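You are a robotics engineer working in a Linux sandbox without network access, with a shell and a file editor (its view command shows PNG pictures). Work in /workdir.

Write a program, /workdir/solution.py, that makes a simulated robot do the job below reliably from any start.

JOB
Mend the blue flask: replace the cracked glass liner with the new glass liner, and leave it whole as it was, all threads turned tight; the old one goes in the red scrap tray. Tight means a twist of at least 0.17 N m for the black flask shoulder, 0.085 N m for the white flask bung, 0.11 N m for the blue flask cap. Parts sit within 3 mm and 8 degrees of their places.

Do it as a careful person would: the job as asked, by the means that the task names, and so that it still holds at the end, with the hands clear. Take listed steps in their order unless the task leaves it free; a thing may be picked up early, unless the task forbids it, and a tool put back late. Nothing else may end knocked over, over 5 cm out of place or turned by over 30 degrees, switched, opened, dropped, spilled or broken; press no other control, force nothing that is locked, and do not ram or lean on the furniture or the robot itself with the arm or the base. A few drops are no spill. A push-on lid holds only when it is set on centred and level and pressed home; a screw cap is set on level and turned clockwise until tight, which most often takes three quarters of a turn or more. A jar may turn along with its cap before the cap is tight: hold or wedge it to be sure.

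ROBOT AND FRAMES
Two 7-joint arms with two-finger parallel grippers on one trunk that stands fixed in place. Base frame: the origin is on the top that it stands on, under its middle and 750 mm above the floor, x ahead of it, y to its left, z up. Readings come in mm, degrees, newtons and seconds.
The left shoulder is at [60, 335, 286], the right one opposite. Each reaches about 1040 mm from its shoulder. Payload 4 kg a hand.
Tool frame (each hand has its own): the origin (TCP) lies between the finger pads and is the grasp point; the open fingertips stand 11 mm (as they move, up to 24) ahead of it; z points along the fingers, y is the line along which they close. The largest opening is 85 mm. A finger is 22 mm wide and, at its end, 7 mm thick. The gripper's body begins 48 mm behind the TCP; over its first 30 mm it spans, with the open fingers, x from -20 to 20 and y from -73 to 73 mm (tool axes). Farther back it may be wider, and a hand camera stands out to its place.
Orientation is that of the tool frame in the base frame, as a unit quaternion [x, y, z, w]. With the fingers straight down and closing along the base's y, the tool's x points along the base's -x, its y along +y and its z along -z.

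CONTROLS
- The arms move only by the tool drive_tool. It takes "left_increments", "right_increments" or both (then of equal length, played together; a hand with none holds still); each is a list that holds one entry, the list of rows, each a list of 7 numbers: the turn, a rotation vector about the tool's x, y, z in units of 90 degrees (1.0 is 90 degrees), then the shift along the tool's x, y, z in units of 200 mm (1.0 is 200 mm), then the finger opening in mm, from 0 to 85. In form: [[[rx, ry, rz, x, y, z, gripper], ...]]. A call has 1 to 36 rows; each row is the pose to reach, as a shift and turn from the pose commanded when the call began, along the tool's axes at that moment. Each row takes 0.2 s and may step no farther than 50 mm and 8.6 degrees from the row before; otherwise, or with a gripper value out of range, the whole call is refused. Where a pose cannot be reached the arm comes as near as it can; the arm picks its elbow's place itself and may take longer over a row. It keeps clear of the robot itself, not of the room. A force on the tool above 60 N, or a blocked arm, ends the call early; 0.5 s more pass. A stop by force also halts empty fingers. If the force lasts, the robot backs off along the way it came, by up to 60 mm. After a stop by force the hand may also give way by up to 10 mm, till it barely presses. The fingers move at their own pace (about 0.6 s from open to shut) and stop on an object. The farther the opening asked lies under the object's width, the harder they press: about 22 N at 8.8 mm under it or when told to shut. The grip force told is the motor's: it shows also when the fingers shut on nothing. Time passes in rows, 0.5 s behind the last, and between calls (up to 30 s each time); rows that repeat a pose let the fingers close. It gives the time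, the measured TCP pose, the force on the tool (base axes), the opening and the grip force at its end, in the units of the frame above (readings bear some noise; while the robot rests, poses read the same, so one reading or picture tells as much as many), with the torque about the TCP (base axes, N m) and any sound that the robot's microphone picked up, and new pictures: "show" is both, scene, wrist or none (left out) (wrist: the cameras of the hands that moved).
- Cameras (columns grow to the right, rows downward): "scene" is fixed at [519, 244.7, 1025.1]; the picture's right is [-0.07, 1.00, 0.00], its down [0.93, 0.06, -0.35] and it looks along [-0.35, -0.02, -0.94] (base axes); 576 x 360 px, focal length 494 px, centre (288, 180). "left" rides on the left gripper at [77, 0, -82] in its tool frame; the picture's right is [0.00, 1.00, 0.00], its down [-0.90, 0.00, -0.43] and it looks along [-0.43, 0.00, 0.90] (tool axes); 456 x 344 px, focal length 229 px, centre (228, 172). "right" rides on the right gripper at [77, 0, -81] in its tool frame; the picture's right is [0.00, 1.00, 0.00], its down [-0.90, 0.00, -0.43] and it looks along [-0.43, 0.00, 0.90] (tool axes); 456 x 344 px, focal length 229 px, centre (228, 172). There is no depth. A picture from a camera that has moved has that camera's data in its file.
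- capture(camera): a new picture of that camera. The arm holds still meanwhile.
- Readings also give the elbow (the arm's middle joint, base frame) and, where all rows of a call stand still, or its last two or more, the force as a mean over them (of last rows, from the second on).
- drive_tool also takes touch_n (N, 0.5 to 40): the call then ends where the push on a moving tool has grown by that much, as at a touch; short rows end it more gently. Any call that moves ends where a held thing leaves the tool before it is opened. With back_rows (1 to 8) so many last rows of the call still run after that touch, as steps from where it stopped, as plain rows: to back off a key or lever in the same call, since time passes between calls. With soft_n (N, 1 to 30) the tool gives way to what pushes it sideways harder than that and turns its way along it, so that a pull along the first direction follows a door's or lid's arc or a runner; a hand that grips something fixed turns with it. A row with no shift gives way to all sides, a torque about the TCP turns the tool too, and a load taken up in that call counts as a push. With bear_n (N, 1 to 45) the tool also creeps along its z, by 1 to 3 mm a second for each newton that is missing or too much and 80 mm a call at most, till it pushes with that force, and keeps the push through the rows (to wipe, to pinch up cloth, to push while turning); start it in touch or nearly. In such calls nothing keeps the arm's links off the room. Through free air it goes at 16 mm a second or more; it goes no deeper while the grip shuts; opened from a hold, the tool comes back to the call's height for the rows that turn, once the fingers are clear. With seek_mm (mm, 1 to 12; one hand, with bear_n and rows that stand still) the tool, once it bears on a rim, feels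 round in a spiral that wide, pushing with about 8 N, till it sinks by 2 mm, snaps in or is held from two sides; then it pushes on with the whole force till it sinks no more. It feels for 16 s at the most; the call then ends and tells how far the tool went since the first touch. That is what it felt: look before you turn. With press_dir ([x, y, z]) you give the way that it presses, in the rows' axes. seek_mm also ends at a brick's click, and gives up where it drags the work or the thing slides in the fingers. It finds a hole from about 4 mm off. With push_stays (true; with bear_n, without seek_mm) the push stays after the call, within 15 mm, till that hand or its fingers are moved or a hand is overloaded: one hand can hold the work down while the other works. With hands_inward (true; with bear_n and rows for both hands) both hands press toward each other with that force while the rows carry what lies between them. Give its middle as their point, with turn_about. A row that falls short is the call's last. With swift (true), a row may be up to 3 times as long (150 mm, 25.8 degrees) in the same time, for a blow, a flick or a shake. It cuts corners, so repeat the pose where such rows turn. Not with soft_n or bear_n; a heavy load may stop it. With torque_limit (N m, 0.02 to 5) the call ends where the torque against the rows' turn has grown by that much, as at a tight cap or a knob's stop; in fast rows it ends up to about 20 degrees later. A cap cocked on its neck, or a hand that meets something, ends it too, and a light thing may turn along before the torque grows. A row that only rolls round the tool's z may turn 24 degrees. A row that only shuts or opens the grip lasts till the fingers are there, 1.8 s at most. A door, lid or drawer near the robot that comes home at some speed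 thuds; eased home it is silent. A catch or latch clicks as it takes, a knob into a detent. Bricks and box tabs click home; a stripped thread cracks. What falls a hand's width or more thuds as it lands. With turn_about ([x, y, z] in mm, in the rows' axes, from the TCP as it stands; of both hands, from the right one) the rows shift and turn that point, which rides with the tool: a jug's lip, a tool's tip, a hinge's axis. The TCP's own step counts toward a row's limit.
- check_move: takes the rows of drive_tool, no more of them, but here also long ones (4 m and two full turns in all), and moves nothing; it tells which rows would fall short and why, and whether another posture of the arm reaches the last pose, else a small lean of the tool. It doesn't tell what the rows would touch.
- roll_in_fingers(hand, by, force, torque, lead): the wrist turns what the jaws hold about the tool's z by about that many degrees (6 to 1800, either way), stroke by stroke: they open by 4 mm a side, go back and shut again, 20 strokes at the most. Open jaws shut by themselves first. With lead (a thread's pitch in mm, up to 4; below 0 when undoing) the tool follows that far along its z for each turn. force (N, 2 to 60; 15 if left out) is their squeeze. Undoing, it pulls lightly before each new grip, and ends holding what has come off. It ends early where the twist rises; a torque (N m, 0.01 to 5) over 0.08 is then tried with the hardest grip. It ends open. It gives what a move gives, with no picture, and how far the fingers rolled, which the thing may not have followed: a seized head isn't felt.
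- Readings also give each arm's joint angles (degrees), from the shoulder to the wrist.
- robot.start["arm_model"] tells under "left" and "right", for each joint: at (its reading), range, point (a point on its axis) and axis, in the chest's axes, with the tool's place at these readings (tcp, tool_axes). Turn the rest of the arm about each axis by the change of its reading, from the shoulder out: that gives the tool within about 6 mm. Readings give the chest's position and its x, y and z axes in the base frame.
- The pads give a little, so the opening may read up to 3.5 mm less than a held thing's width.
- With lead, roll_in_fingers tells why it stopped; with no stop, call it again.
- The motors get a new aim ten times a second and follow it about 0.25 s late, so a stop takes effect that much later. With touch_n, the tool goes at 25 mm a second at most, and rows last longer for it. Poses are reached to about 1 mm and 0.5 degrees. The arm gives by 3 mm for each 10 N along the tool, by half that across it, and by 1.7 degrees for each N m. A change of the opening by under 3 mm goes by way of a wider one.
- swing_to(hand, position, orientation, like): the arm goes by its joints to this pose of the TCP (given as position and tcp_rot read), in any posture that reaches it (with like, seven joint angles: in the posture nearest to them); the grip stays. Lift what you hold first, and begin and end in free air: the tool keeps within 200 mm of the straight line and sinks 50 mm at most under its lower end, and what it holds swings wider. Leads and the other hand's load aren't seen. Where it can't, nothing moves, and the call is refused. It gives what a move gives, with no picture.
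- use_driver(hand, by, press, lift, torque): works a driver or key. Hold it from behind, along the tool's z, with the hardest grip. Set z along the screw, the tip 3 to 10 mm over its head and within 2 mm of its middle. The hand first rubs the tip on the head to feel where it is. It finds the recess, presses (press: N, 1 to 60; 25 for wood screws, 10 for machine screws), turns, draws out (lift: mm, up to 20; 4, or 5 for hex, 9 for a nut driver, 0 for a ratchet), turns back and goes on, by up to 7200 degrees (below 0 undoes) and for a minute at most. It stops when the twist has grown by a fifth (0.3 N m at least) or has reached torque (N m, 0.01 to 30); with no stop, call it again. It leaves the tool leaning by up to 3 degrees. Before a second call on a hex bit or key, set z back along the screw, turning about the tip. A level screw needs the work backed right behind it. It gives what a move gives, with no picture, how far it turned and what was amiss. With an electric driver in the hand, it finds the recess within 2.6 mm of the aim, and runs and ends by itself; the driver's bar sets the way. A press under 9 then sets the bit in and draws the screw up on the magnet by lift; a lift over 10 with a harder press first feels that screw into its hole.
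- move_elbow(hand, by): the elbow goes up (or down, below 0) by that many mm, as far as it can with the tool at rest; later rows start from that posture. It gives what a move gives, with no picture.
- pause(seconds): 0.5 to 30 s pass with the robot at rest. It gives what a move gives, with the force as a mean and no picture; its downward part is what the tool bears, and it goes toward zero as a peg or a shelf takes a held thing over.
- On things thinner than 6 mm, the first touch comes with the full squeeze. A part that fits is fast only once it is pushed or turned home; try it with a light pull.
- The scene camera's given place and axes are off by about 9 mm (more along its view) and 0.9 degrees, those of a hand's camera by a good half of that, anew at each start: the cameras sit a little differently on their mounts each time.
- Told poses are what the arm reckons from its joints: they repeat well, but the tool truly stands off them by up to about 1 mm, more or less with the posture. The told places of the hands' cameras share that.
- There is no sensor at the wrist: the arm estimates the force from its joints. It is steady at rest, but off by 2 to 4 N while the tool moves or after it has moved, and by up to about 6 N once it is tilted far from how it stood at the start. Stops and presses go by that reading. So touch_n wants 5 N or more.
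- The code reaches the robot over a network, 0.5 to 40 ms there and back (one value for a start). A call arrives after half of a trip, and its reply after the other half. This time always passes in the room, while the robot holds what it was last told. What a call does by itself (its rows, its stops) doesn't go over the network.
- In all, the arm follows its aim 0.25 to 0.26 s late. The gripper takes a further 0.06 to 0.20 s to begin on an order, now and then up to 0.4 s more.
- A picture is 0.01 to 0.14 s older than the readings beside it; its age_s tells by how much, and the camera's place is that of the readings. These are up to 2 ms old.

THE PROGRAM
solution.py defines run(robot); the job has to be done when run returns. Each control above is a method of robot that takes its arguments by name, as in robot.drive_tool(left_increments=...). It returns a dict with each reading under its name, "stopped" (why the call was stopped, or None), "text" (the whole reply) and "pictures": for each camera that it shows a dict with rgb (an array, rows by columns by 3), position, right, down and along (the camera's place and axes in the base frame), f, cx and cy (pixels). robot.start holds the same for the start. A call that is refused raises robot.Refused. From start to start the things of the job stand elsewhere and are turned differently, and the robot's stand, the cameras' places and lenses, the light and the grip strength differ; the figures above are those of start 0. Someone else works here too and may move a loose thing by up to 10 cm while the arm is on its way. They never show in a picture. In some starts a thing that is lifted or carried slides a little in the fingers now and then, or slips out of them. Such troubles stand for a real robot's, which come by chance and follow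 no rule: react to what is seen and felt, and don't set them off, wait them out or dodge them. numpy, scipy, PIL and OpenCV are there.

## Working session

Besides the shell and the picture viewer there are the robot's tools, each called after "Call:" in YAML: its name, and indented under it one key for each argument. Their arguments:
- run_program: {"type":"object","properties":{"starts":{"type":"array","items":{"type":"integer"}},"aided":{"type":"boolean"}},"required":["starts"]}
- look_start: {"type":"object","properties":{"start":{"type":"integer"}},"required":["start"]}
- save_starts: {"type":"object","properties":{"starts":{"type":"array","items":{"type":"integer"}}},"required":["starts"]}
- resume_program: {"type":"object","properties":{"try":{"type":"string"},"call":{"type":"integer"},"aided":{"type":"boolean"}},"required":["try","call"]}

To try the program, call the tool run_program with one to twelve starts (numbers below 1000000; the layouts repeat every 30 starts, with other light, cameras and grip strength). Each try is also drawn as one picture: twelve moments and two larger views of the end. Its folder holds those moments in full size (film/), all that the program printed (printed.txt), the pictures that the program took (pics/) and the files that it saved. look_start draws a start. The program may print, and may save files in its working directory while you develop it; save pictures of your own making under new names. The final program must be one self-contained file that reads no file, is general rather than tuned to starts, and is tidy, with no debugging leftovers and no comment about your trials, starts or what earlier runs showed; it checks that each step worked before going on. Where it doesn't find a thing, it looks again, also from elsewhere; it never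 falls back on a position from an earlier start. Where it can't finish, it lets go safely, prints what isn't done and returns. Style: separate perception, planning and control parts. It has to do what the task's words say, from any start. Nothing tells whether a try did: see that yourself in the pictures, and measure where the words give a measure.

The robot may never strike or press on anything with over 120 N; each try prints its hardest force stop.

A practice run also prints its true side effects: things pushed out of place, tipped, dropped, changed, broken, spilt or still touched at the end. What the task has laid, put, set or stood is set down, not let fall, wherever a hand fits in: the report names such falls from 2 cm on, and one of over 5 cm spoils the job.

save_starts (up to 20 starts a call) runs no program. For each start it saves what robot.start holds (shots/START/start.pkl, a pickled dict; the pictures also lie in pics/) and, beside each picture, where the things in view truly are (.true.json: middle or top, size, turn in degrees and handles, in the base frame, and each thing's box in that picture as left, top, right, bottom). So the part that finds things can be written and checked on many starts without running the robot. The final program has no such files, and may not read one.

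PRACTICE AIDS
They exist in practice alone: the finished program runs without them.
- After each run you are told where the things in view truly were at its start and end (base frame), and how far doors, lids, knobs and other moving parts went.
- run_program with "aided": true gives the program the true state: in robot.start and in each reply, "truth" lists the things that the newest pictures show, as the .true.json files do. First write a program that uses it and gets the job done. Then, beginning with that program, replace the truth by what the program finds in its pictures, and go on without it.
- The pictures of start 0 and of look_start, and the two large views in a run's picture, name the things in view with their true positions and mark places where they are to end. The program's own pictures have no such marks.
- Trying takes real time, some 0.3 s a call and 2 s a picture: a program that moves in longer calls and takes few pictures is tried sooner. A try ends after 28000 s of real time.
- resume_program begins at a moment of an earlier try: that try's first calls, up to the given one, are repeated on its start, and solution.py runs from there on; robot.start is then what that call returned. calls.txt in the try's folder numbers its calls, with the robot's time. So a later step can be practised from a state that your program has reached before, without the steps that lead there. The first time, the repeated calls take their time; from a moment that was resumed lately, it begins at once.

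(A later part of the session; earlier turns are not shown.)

```bash
cd /workdir && ls -la . src tools && wc -l src/* && cat src/a_base.py
```

```text
.:
total 64
drwxr-xr-x  9 agent agent  4096 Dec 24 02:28 .
drwxr-xr-x 22 root  root   4096 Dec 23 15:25 ..
drwxr-xr-x  2 agent agent  4096 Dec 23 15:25 pics
drwxr-xr-x 37 agent agent  4096 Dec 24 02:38 runs
drwxr-xr-x 32 agent agent  4096 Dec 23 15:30 shots
-rw-r--r--  1 agent agent 25754 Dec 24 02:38 solution.py
drwxr-xr-x  2 agent agent  4096 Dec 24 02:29 src
drwxr-xr-x  3 agent agent  4096 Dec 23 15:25 start0
drwxr-xr-x  2 agent agent  4096 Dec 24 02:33 tools
drwxr-xr-x  2 agent agent  4096 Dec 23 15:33 view

src:
total 40
drwxr-xr-x 2 agent agent  4096 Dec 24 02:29 .
drwxr-xr-x 9 agent agent  4096 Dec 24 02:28 ..
-rw-r--r-- 1 agent agent  2759 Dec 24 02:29 a_base.py
-rw-r--r-- 1 agent agent  4338 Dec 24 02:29 b_perception.py
-rw-r--r-- 1 agent agent 10515 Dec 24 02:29 c_planning.py
-rw-r--r-- 1 agent agent  6118 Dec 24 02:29 d_control.py

tools:
total 84
drwxr-xr-x 2 agent agent 4096 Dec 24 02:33 .
drwxr-xr-x 9 agent agent 4096 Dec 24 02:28 ..
-rw-r--r-- 1 agent agent 5109 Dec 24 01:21 base.py
-rw-r--r-- 1 agent agent 1041 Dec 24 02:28 cols.py
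-rw-r--r-- 1 agent agent  673 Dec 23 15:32 e1.py
-rw-r--r-- 1 agent agent  623 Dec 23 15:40 e2.py
-rw-r--r-- 1 agent agent  839 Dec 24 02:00 e3.py
-rw-r--r-- 1 agent agent 2200 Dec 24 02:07 e4.py
-rw-r--r-- 1 agent agent 2766 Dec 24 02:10 e5.py
-rw-r--r-- 1 agent agent 1966 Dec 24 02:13 e6.py
-rw-r--r-- 1 agent agent 2661 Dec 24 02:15 e7.py
-rw-r--r-- 1 agent agent  810 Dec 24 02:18 e8.py
-rw-r--r-- 1 agent agent  939 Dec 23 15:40 kin.py
-rw-r--r-- 1 agent agent  800 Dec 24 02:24 lay.py
-rw-r--r-- 1 agent agent  548 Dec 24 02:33 log.py
-rw-r--r-- 1 agent agent  726 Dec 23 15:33 mont.py
-rw-r--r-- 1 agent agent 2566 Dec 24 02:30 s1.py
-rw-r--r-- 1 agent agent 1476 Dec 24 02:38 s2.py
-rw-r--r-- 1 agent agent  699 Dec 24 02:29 t_flask.py
-rw-r--r-- 1 agent agent 1314 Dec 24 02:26 tri.py
   88 src/a_base.py
  106 src/b_perception.py
  217 src/c_planning.py
  152 src/d_control.py
  563 total
"""Mend the vacuum flask: swap its cracked glass liner for the new one.

The shoulder is unscrewed together with the bung and the cap that sit tight on
it, the three rings are laid aside, the liners are exchanged, and everything
goes back in reverse order.  Lengths are in mm, angles in degrees.
"""
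import math
from collections import namedtuple

import cv2
import numpy as np
from scipy import ndimage, optimize
from scipy.spatial.transform import Rotation

# ----------------------------------------------------------------------------
# The parts
# ----------------------------------------------------------------------------

# An upright round part: its colour, radius, and the heights of foot and top.
Drum = namedtuple("Drum", "colour radius foot top")

# The parts as they sit in the whole flask, which stands in its holder.
CAP = Drum("blue", 30.0, 147.0, 195.0)
SHOULDER = Drum("black", 32.0, 120.0, 147.0)
CASE = Drum("blue", 30.0, 36.0, 130.0)
LIP_SEAL = Drum("orange", 20.0, 158.0, 169.0)
CENTRING_RING = Drum("yellow", 20.0, 148.0, 158.0)
BUFFER_RING = Drum("green", 20.0, 139.0, 148.0)
HOLDER_RADIUS, HOLDER_PLATE, HOLDER_COLLAR = 71.0, 8.0, 40.0

LINER_RADIUS, LINER_HEIGHT, LINER_SEAT = 26.5, 150.0, 16.0
NECK_RADIUS, MOUTH_RADIUS = 16.7, 13.0
NECK_TOP = LINER_SEAT + LINER_HEIGHT

TRAY_SIZE, TRAY_RIM, TRAY_FLOOR = (200.0, 140.0), 35.0, 4.0


def lowered(drum, by):
    """The same part, standing so much lower."""
    return drum._replace(foot=drum.foot - by, top=drum.top - by)


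class Failure(Exception):
    """A step could not be done."""


# ----------------------------------------------------------------------------
# Geometry
# ----------------------------------------------------------------------------

UP = np.array([0.0, 0.0, 1.0])

# A place of the TCP.  The hand camera looks toward `yaw`; `lean` tips the
# fingers that way, about the line along which they close.
Pose = namedtuple("Pose", "point yaw lean", defaults=(0.0,))


def at(xy, z):
    return np.array([xy[0], xy[1], z], float)


def heading(angle):
    return np.array([math.cos(math.radians(angle)), math.sin(math.radians(angle))])


def bearing(vector):
    return math.degrees(math.atan2(vector[1], vector[0]))


def wrapped(angle):
    return (angle + 180.0) % 360.0 - 180.0


def distance(a, b):
    return float(np.linalg.norm(np.asarray(a, float) - np.asarray(b, float)))


def attitude(yaw, lean=0.0):
    """The tool's axes (as columns) for fingers that point down."""
    turn = Rotation.from_euler("ZY", [yaw, -lean], degrees=True).as_matrix()
    return turn @ np.diag([-1.0, 1.0, -1.0])


def turn_between(a, b):
    """The rotation vector from axes a to axes b, in the axes a."""
    return Rotation.from_matrix(a.T @ b).as_rotvec(degrees=True)
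```

```bash
cd /workdir && cat src/b_perception.py src/c_planning.py
```

```text
# ----------------------------------------------------------------------------
# Perception
# ----------------------------------------------------------------------------


class Lens:
    """How a hand camera truly sits: a shift and a turn in its own axes."""

    def __init__(self):
        self.error = np.zeros(6)


class View:
    """A picture and the camera that took it."""

    def __init__(self, picture, lens=None):
        self.rgb = np.asarray(picture["rgb"], np.float32)
        self.lens = lens or Lens()
        self.told_place = np.array(picture["position"], float)
        self.told_axes = Rotation.from_matrix(np.array(
            [picture["right"], picture["down"], picture["along"]], float).T).as_matrix()
        self.focal = picture["f"]
        self.centre = np.array([picture["cx"], picture["cy"]]) - 0.5
        self.shades = {}

    def camera(self, error=None):
        error = self.lens.error if error is None else error
        turn = Rotation.from_rotvec(error[3:], degrees=True).as_matrix()
        return self.told_place + self.told_axes @ error[:3], self.told_axes @ turn

    def project(self, points):
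        place, axes = self.camera()
        local = (np.asarray(points, float) - place) @ axes
        depth = np.where(local[..., 2:] > 1.0, local[..., 2:], np.nan)
        return self.centre + self.focal * local[..., :2] / depth

    def rays(self, pixels, error=None):
        place, axes = self.camera(error)
        flat = (pixels - self.centre) / self.focal
        return place, np.column_stack([flat, np.ones(len(flat))]) @ axes.T

    def sample(self, image, points):
        """The image's values where the points show in it; NaN outside the picture."""
        pixels = np.nan_to_num(self.project(points), nan=-9.0)
        return ndimage.map_coordinates(image, [pixels[..., 1], pixels[..., 0]], order=1, cval=np.nan)

    def shade(self, colour):
        """For each pixel, from 0 to 1, how well it has a colour."""
        if colour not in self.shades:
            self.shades[colour] = shade_of(self.rgb, colour).astype(np.float32)
        return self.shades[colour]


def ramp(values, low, high):
    return np.clip((values - low) / (high - low), 0.0, 1.0)


def shade_of(rgb, colour):
    red, green, blue = np.moveaxis(rgb, -1, 0)
    if colour == "blue":
        return ramp((blue - red) / (blue + red + 15.0), 0.12, 0.32)
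    if colour == "black":
        return ramp(rgb.max(-1), 75.0, 40.0) * ramp(blue - red, 25.0, 12.0)
    if colour == "red":
        return (ramp((red - green) / (red + green + 15.0), 0.22, 0.36)
                * ramp((green - blue) / (red + 15.0), 0.20, 0.12))
    raise ValueError(colour)


def grid(centre, reach, step):
    """Places on the bench around a centre, as an array of rows by columns by 2."""
    offsets = [np.arange(-r, r + step / 2, step) for r in np.broadcast_to(reach, 2)]
    return np.stack(np.meshgrid(*offsets, indexing="ij"), -1) + np.asarray(centre, float)[:2]


def raised(places, z):
    return np.concatenate([places, np.full(places.shape[:-1] + (1,), float(z))], -1)


def flask_likeness(view, places):
    """How much the picture shows a blue cap, black band and blue case at each place."""
    toward = view.camera()[0][:2] - places
    toward /= np.linalg.norm(toward, axis=-1, keepdims=True) + 1e-9
    aside = np.stack([-toward[..., 1], toward[..., 0]], -1)

    def face(colour, heights, angles=(-50, 0, 50), radius=30.0):
        shown = [view.sample(view.shade(colour), raised(
            places + radius * (toward * heading(a)[0] + aside * heading(a)[1]), z))
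            for z in heights for a in angles]
        return np.nan_to_num(shown).mean(0)

    cap = (face("blue", (160, 180)) + face("blue", (CAP.top,), range(0, 360, 60), 20.0)) / 2
    band = face("black", (128, 139), radius=SHOULDER.radius)
    case = face("blue", (55, 80, 100))
    beside = face("blue", (80, 170), (-90, 90), 44.0)
    return cap * (0.2 + 0.4 * band + 0.4 * case) * (1.0 - beside)


def spot_flask(views):
    """The rough place of the whole flask, or None."""
    places = grid((200.0, 50.0), (250.0, 850.0), 6.0)
    likeness = np.max([flask_likeness(view, places) for view in views], 0)
    best = np.unravel_index(np.argmax(likeness), likeness.shape)
    return (places[best], likeness[best]) if likeness[best] > 0.0 else None


# ----------------------------------------------------------------------------
# Planning
# ----------------------------------------------------------------------------

UPPER_ARM, FOREARM, WRIST_TO_TCP = 420.8, 314.4, 309.5
FOLDED, STRETCHED = 252.0, 730.0        # shoulder to wrist
WRIST_BEND = 112.0
# The wrist's roll runs out where the hand camera is toward the arm's own foot,
# so a yaw is counted from the bearing of the arm and kept within this range.
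ROLL_RANGE = (-310.0, -50.0)
ROW_SHIFT, ROW_TURN = 40.0, 8.0
SAFE_GAP = 8.0

MAST = [((0, 0, 0), (0, 0, 80), 48), ((-100, 0, 105), (60, 0, 105), 30),
        ((-10, 0, 110), (-165, 0, 730), 24)]
Post = namedtuple("Post", "xy radius top")


def hand_spheres(opening):
    """The hand as spheres: rows of x, y, z and radius in the tool's frame."""
    fingers = [(0, side * y, z, radius) for side in (-1, 1) for y, z, radius in (
        (opening / 2 + 2, 8, 11), (opening / 2 + 10, -18, 16), (opening / 4 + 33, -55, 20))]
    body = [(0, 0, -100, 44), (-22, 0, -115, 34), (0, 0, -150, 42), (0, 0, -200, 42),
            (0, 0, -255, 48), (0, 0, -310, 52)]
    cameras = [(82, 0, -100, 25), (58, 28, -163, 24), (58, -28, -163, 24)]
    return np.array(fingers + body + cameras, float)


def gap_to_capsules(centres, radii, capsules):
    a, b, thick = (np.array(column, float) for column in zip(*capsules))
    line, offset = b - a, centres[:, None] - a
    part = np.clip((offset * line).sum(-1) / np.maximum((line * line).sum(-1), 1e-9), 0, 1)
    gaps = np.linalg.norm(offset - part[..., None] * line, axis=-1) - thick - radii[:, None]
    return float(gaps.min())


def gap_to_posts(centres, radii, posts):
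    """posts: rows of x, y, radius and height of things that stand on the bench."""
    if not len(posts):
        return math.inf
    aside = np.linalg.norm(centres[:, None, :2] - posts[:, :2], axis=-1) - posts[:, 2]
    above = centres[:, None, 2] - posts[:, 3]
    gaps = np.where(aside > 0, np.hypot(aside, np.maximum(above, 0)), np.maximum(aside, above))
    return float((gaps - radii[:, None]).min())


class Arm:
    """What one arm can reach, with its elbow held high."""

    def __init__(self, side, start):
        model = start["arm_model"][side]
        self.side = side
        self.outward = 1.0 if side == "left" else -1.0
        self.foot = (np.array(model["point"][0]) + start["chest position"])[:2]
        self.shoulder = at(self.foot, model["point"][1][2] + start["chest position"][2])

    def bearing(self, xy):
        return bearing(np.asarray(xy)[:2] - self.foot)

    def yaws(self, xy, step=10.0):
        """The yaws that the wrist allows over a place."""
        return self.bearing(xy) + np.arange(ROLL_RANGE[0], ROLL_RANGE[1] + 1, step)

    def rest(self):
        """A pose high up and out of the other arm's way."""
        direction = 35.0 * self.outward
        return Pose(at(self.foot + 320.0 * heading(direction), 450.0), direction - 180.0)

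    def elbow(self, wrist):
        line = wrist - self.shoulder
        span = np.clip(np.linalg.norm(line), FOLDED - 40, STRETCHED)
        along = line / np.linalg.norm(line)
        across = UP - along * along[2]
        across /= max(np.linalg.norm(across), 1e-6)
        ahead = (UPPER_ARM ** 2 - FOREARM ** 2 + span ** 2) / (2 * span)
        return self.shoulder + along * ahead + across * math.sqrt(UPPER_ARM ** 2 - ahead ** 2)

    def slack(self, point, axes):
        """How far a pose lies inside the arm's reach; below 0 it is outside."""
        wrist = point - WRIST_TO_TCP * axes[:, 2]
        span = distance(wrist, self.shoulder)
        forearm = wrist - self.elbow(wrist)
        bend = math.degrees(math.acos(np.clip(forearm @ axes[:, 2] / np.linalg.norm(forearm), -1, 1)))
        return min(span - FOLDED, STRETCHED - span, 3.0 * (WRIST_BEND - bend))

    def eased(self, point, axes):
        """The axes, tipped toward or away from the arm just enough to be in reach."""
        if self.slack(point, axes) >= 0:
            return axes
        hinge = at(heading(self.bearing(point) + 90.0), 0.0)
        for angle in np.arange(1.0, 31.0):
            for sign in (1, -1):
                tipped = Rotation.from_rotvec(sign * angle * hinge, degrees=True).as_matrix() @ axes
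                if self.slack(point, tipped) >= 0:
                    return tipped
        return axes

    def column(self, direction):
        """The foot and shoulder as capsules, with the arm turned to a bearing."""
        across = at(22.0 * heading(direction + 90.0), 0.0)
        return [(at(self.foot, 0.0), self.shoulder, 46.0),
                (self.shoulder - across, self.shoulder + across, 46.0)]

    def links(self, point, axes):
        """The whole arm as capsules."""
        wrist = point - WRIST_TO_TCP * axes[:, 2]
        elbow = self.elbow(wrist)
        return self.column(self.bearing(wrist)) + [
            (self.shoulder, elbow, 48.0), (elbow, wrist, 50.0), (wrist, point, 90.0)]

    def posture(self, pose):
        """Rough joint angles with the elbow in the upright plane through the wrist."""
        wrist = at(pose.point, pose.point[2] + WRIST_TO_TCP)
        elbow, out = self.elbow(wrist), at(heading(self.bearing(wrist)), 0.0)
        upper, lower = (math.degrees(math.atan2(link @ out, link[2]))
                        for link in (elbow - self.shoulder, wrist - elbow))
        roll = pose.yaw - self.bearing(wrist) + 180.0
        return [-self.outward * self.bearing(wrist), upper, 0.0, lower - upper, 0.0,
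                180.0 - lower, -self.outward * roll]


class Planner:
    """Chooses arms, grips and paths among the things that are known to be there."""

    def __init__(self, start):
        self.arms = {side: Arm(side, start) for side in ("left", "right")}
        self.things = {}
        self.clutter = np.zeros((0, 4))
        self.resting = {side: arm.links(arm.rest().point, attitude(arm.rest().yaw))
                        for side, arm in self.arms.items()}

    def gap(self, side, point, axes, opening, ignore=()):
        """The least gap between the hand and everything else, the other arm at rest."""
        spheres = hand_spheres(opening)
        centres, radii = point + spheres[:, :3] @ axes.T, spheres[:, 3]
        arm = self.arms[side]
        robot = (MAST + arm.column(arm.bearing(point - WRIST_TO_TCP * axes[:, 2]))
                 + self.resting["right" if side == "left" else "left"])
        posts = [(*post.xy, post.radius, post.top)
                 for name, group in self.things.items() if name not in ignore for post in group]
        posts = np.vstack([np.reshape(posts, (-1, 4)), self.clutter])
        return min(gap_to_capsules(centres, radii, robot), gap_to_posts(centres, radii, posts))

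    def grade(self, side, xy, heights, yaw, lean, opening, ignore=()):
        """The lesser of slack and gap on an upright line; below 0 it cannot be worked."""
        axes = attitude(yaw, lean)
        return min(min(self.arms[side].slack(at(xy, z), axes) + SAFE_GAP,
                       self.gap(side, at(xy, z), axes, opening, ignore) - SAFE_GAP)
                   for z in heights)

    def best_yaw(self, side, xy, heights, opening, ignore=(), lean=0.0, roll=-180.0):
        """(grade, yaw): the roomiest yaw over a place, else the nearest to a roll."""
        arm = self.arms[side]
        graded = [(min(self.grade(side, xy, heights, yaw, lean, opening, ignore), 30.0), yaw)
                  for yaw in arm.yaws(xy)]
        return max(graded, key=lambda g: g[0] - 0.02 * abs(g[1] - arm.bearing(xy) - roll))

    def yaw_window(self, side, xy, heights, opening, ignore=()):
        """The longest unbroken run of free yaws over a place, as (low, high), or None."""
        yaws = self.arms[side].yaws(xy, 5.0)
        free = [self.grade(side, xy, heights, yaw, 0.0, opening, ignore) >= 0 for yaw in yaws]
        runs, count = ndimage.label(free)
        if not count:
            return None
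        longest = yaws[runs == 1 + np.argmax(np.bincount(runs)[1:])]
        return float(longest[0]), float(longest[-1])

    def path(self, side, begin, end, height, opening, ignore=()):
        """Poses, a row apart, that rise to a height, cross over and sink again."""
        arm = self.arms[side]
        first, last = (at(pose.point, max(height, pose.point[2])) for pose in (begin, end))
        keep_off = min(230.0, *(distance(point[:2], arm.foot) for point in (first, last)))

        def crossing(part):
            point = first + part * (last - first)
            radius = distance(point[:2], arm.foot)
            return at(arm.foot + (point[:2] - arm.foot) * max(1.0, keep_off / radius), point[2])

        def roll_of(pose):
            return pose.yaw - arm.bearing(pose.point)

        def knots(turn_from, turn_to):
            route = [begin, begin._replace(point=first)]
            for part in np.linspace(0.0, 1.0, 13)[1:]:
                turned = np.clip((part - turn_from) / (turn_to - turn_from), 0.0, 1.0)
                roll = roll_of(begin) + turned * (roll_of(end) - roll_of(begin))
                route.append(Pose(crossing(part), arm.bearing(crossing(part)) + roll,
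                                  begin.lean + turned * (end.lean - begin.lean)))
            return route + [end]

        best = None
        for span in ((0.0, 1.0), (0.0, 0.1), (0.9, 1.0), (0.4, 0.6)):
            poses = [(pose.point, arm.eased(pose.point, attitude(pose.yaw, pose.lean)))
                     for pose in spaced(knots(*span))]
            gap = min(self.gap(side, *pose, opening, ignore) for pose in poses)
            if best is None or gap > best[0] + 2.0:
                best = gap, poses
            if gap >= 2 * SAFE_GAP:
                break
        return best[1]


def spaced(knots):
    """Poses along the knots, no two farther apart than a row may step."""
    values = np.array([[*pose.point, pose.yaw, pose.lean] for pose in knots])
    steps = np.diff(values, axis=0)
    effort = np.maximum(np.linalg.norm(steps[:, :3], axis=1) / ROW_SHIFT,
                        np.hypot(steps[:, 3], steps[:, 4]) / (ROW_TURN - 1.0))
    marks = np.concatenate([[0.0], np.cumsum(effort)])
    stops = [0.0]
    for corner in (marks[1], marks[-2], marks[-1]):
        count = math.ceil(corner - stops[-1] - 1e-3)
        stops += list(np.linspace(stops[-1], corner, count + 1)[1:])
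    rows = np.stack([np.interp(stops[1:] or [marks[-1]], marks, column) for column in values.T], 1)
    return [Pose(row[:3], row[3], row[4]) for row in rows]
```

```bash
cd /workdir && cat src/d_control.py tools/log.py tools/s1.py; ls runs
```

```text
# ----------------------------------------------------------------------------
# Control
# ----------------------------------------------------------------------------

MAX_CALLS = 1500
SHUT, WIDE = 0.0, 85.0
GIVE_PER_NEWTON = 0.3


class Link:
    """The calls to the robot and its latest readings."""

    def __init__(self, robot):
        self.robot = robot
        self.readings = dict(robot.start)
        self.calls = 0

    def call(self, name, **arguments):
        self.calls += 1
        if self.calls > MAX_CALLS:
            raise Failure("the job takes far too long")
        try:
            reply = getattr(self.robot, name)(**arguments)
        except self.robot.Refused as refusal:
            raise Failure(f"the robot refused {name}: {refusal}") from None
        self.readings.update(reply)
        return reply


class Hand:
    """Moves one hand.  Rows count from the pose commanded last, kept in `aim`."""

    def __init__(self, link, planner, side):
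        self.link, self.planner, self.side = link, planner, side
        self.arm = planner.arms[side]
        self.lens = Lens()
        self.aim = self.point, self.axes
        self.opening = WIDE
        self.at_rest = False

    def reading(self, name):
        return self.link.readings[f"{self.side}_{name}"]

    @property
    def point(self):
        return np.array(self.reading("position"), float)

    @property
    def axes(self):
        return Rotation.from_quat(self.reading("tcp_rot")).as_matrix()

    @property
    def width(self):
        return self.reading("grip_width")

    @property
    def pose(self):
        """The commanded pose, with the yaw counted as the wrist has wound it."""
        point, axes = self.aim
        yaw = bearing(axes[:, 1]) - 90.0
        wound = self.arm.bearing(point) - self.arm.outward * self.reading("joint angles")[6] - 180.0
        lean = math.degrees(math.asin(np.clip(axes[:2, 2] @ heading(yaw), -1.0, 1.0)))
        return Pose(point, wound + wrapped(yaw - wound), lean)

    def holds(self, width):
        """Whether the shut fingers have a thing of this width between them."""
        return self.reading("grasp_force") > 8.0 and width - 3.0 <= self.width <= width + 2.5

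    def look(self):
        picture = self.link.call("capture", camera=self.side)["pictures"][self.side]
        return View(picture, self.lens)

    def rows(self, poses):
        point, axes = self.aim
        return [[*map(float, turn_between(axes, turned) / 90.0),
                 *map(float, axes.T @ (place - point) / 200.0), float(self.opening)]
                for place, turned in poses]

    def drive(self, poses, **options):
        """Run through poses, a row each; gives the reason if that was cut short."""
        self.at_rest = False
        while poses:
            count = 1
            while (count < min(len(poses), 36)
                   and np.linalg.norm(turn_between(self.aim[1], poses[count][1])) < 170.0):
                count += 1
            increments = {f"{self.side}_increments": [self.rows(poses[:count])]}
            stopped = self.link.call("drive_tool", **increments, **options)["stopped"]
            if stopped:
                self.aim = self.point, self.axes
                return stopped
            self.aim, poses = poses[count - 1], poses[count:]
            if "bear_n" in options:
                push = np.array(self.reading("wrist_force")) @ self.axes[:, 2]
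                self.aim = at(self.aim[0], self.point[2] + GIVE_PER_NEWTON * push), self.aim[1]
        return None

    def line(self, point, axes=None, step=ROW_SHIFT, turn=ROW_TURN):
        """Poses on the straight line from the commanded pose."""
        origin, held = self.aim
        rotation = np.zeros(3) if axes is None else turn_between(held, axes)
        count = max(1, math.ceil(distance(point, origin) / step),
                    math.ceil(np.linalg.norm(rotation) / turn))
        return [(origin + part * (point - origin),
                 held @ Rotation.from_rotvec(part * rotation, degrees=True).as_matrix())
                for part in np.arange(1, count + 1) / count]

    def settle(self, tolerance=1.0):
        """In free air: make sure that the hand stands where it was sent."""
        point, axes = self.aim
        for _ in range(3):
            if (distance(self.point, point) <= tolerance
                    and np.linalg.norm(turn_between(self.axes, axes)) <= tolerance):
                return
            self.aim = self.point, self.axes
            self.drive(self.line(point, axes))
        if distance(self.point, point) > tolerance + 3.0:
            self.aim = self.point, self.axes
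            raise Failure(f"the {self.side} hand does not get to {point.round()}")

    def travel(self, pose, height, ignore=(), tolerance=1.0):
        """Go to a pose by way of a safe height; False if the load was lost on the way."""
        kept = True
        for _ in range(3):
            poses = self.planner.path(self.side, self.pose, pose, height,
                                      max(self.opening, self.width), ignore)
            stopped = self.drive(self.line(*poses[0]) + poses[1:])
            if not stopped:
                self.settle(tolerance)
                return kept
            if "left the tool" not in stopped:
                break
            kept = False
        raise Failure(f"the {self.side} arm is held up on its way: {stopped}")

    def rest(self):
        """Fold the arm out of the way, with its elbow high."""
        if self.at_rest:
            return
        pose = self.arm.rest()
        self.travel(pose, 380.0, tolerance=4.0)
        if abs(self.reading("joint angles")[2]) > 40.0:
            try:
                self.link.call("swing_to", hand=self.side, position=pose.point.tolist(),
                               orientation=Rotation.from_matrix(self.aim[1]).as_quat().tolist(),
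                               like=self.arm.posture(pose))
            except Failure:
                self.link.call("move_elbow", hand=self.side, by=200.0)
            self.aim = self.point, self.axes
        self.at_rest = True


_call = Link.call
def logged(self, name, **kw):
    r = _call(self, name, **kw)
    if name == 'check_move': print('   CHECK', r['text'][:900]); return r
    if name != 'capture':
        side = kw.get('hand') or ('left' if 'left_increments' in kw else 'right')
        n = len(kw.get(side+'_increments',[[]])[0])
        print(f"[{r['time']:.1f}] {name[:5]} {side} n={n} p={r[side+'_position']} q={[round(v) for v in r[side+'_joint angles']]} w={r[side+'_grip_width']} {r['stopped'][:70] if r['stopped'] else ''}")
    return r
Link.call = logged
_call = Link.call
def logged(self, name, **kw):
    r = _call(self, name, **kw)
    if name == 'check_move': print('   CHECK', r['text'][:900]); return r
    if name != 'capture':
        side = kw.get('hand') or ('left' if 'left_increments' in kw else 'right')
        n = len(kw.get(side+'_increments',[[]])[0])
        print(f"[{r['time']:.1f}] {name[:5]} {side} n={n} p={r[side+'_position']} q={[round(v) for v in r[side+'_joint angles']]} w={r[side+'_grip_width']} {r['stopped'][:70] if r['stopped'] else ''}")
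    return r
Link.call = logged
def viewpoints(planner, side, xy, z, count):
    arm = planner.arms[side]; best = None
    inward = (arm.foot-xy)/distance(arm.foot, xy)
    for back in (0, 30, 60, 90, 120):
        spot = xy + back*inward
        if back and distance(spot, arm.foot) < 250: break
        w = planner.yaw_window(side, spot, (z,), WIDE)
        if w and (best is None or w[1]-w[0] > best[1][1]-best[1][0]+20): best = spot, w
    if best is None: return []
    return [Pose(at(best[0], z), yaw) for yaw in np.linspace(*best[1], count)]
def run(robot):
    link = Link(robot); planner = Planner(robot.start)
    hands = {s: Hand(link, planner, s) for s in planner.arms}
    xy, sc = spot_flask([View(robot.start['pictures']['scene'])])
    planner.things['flask'] = [Post(xy, 32, 195)]
    first = max(hands, key=lambda s: hands[s].arm.outward*hands[s].point[1])
    order = [first] + [s for s in hands if s != first]
    for s in order: hands[s].rest()
    link.call('capture', camera='scene')
    for s in sorted(hands, key=lambda s: distance(hands[s].arm.foot, xy)):
        h = hands[s]
        poses = viewpoints(planner, s, xy, 330, 3)
        print(s, 'high', poses)
        if not poses: continue
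        views = []
        for p in poses: h.travel(p, 330); views.append(h.look())
        xy, sc = spot_flask(views); print('flask', xy, sc)
        planner.things['flask'] = [Post(xy, 32, 195)]
        poses = viewpoints(planner, s, xy, 230, 3)[::-1]
        for p in poses: h.travel(p, 230); views.append(h.look())
        w = planner.yaw_window(s, xy, (165,), 76, ('flask',))
        if w and w[1]-w[0] < 200:
            b = h.arm.bearing(xy); print('window', w[0]-b, w[1]-b)
            h.travel(Pose(at(xy, 215), (w[0]+w[1])/2), 230, ('flask',)); link.call('capture', camera='scene')
            h.opening = 76
            for sg in (1,-1):
                link.call('check_move', **{s+'_increments': [h.rows([(at(xy,165), attitude((w[0]+w[1])/2+sg*10*k)) for k in range(16)])]})
            h.opening = 85
        h.rest()
002_start1
004_start22
005_start22
006_start22
007_start22
008_start9
009_start9
010_start9
011_start9
012_start9
013_start9
014_start9
015_start9
016_start22
017_start22
018_start22
019_start22
020_start22
021_start22
022_start22
023_start22
024_start22
025_start22
026_start22
027_start22
028_start22
029_start22
030_start0
030_start1
030_start16
030_start20
031_start0
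031_start20
032_start0
032_start20
```

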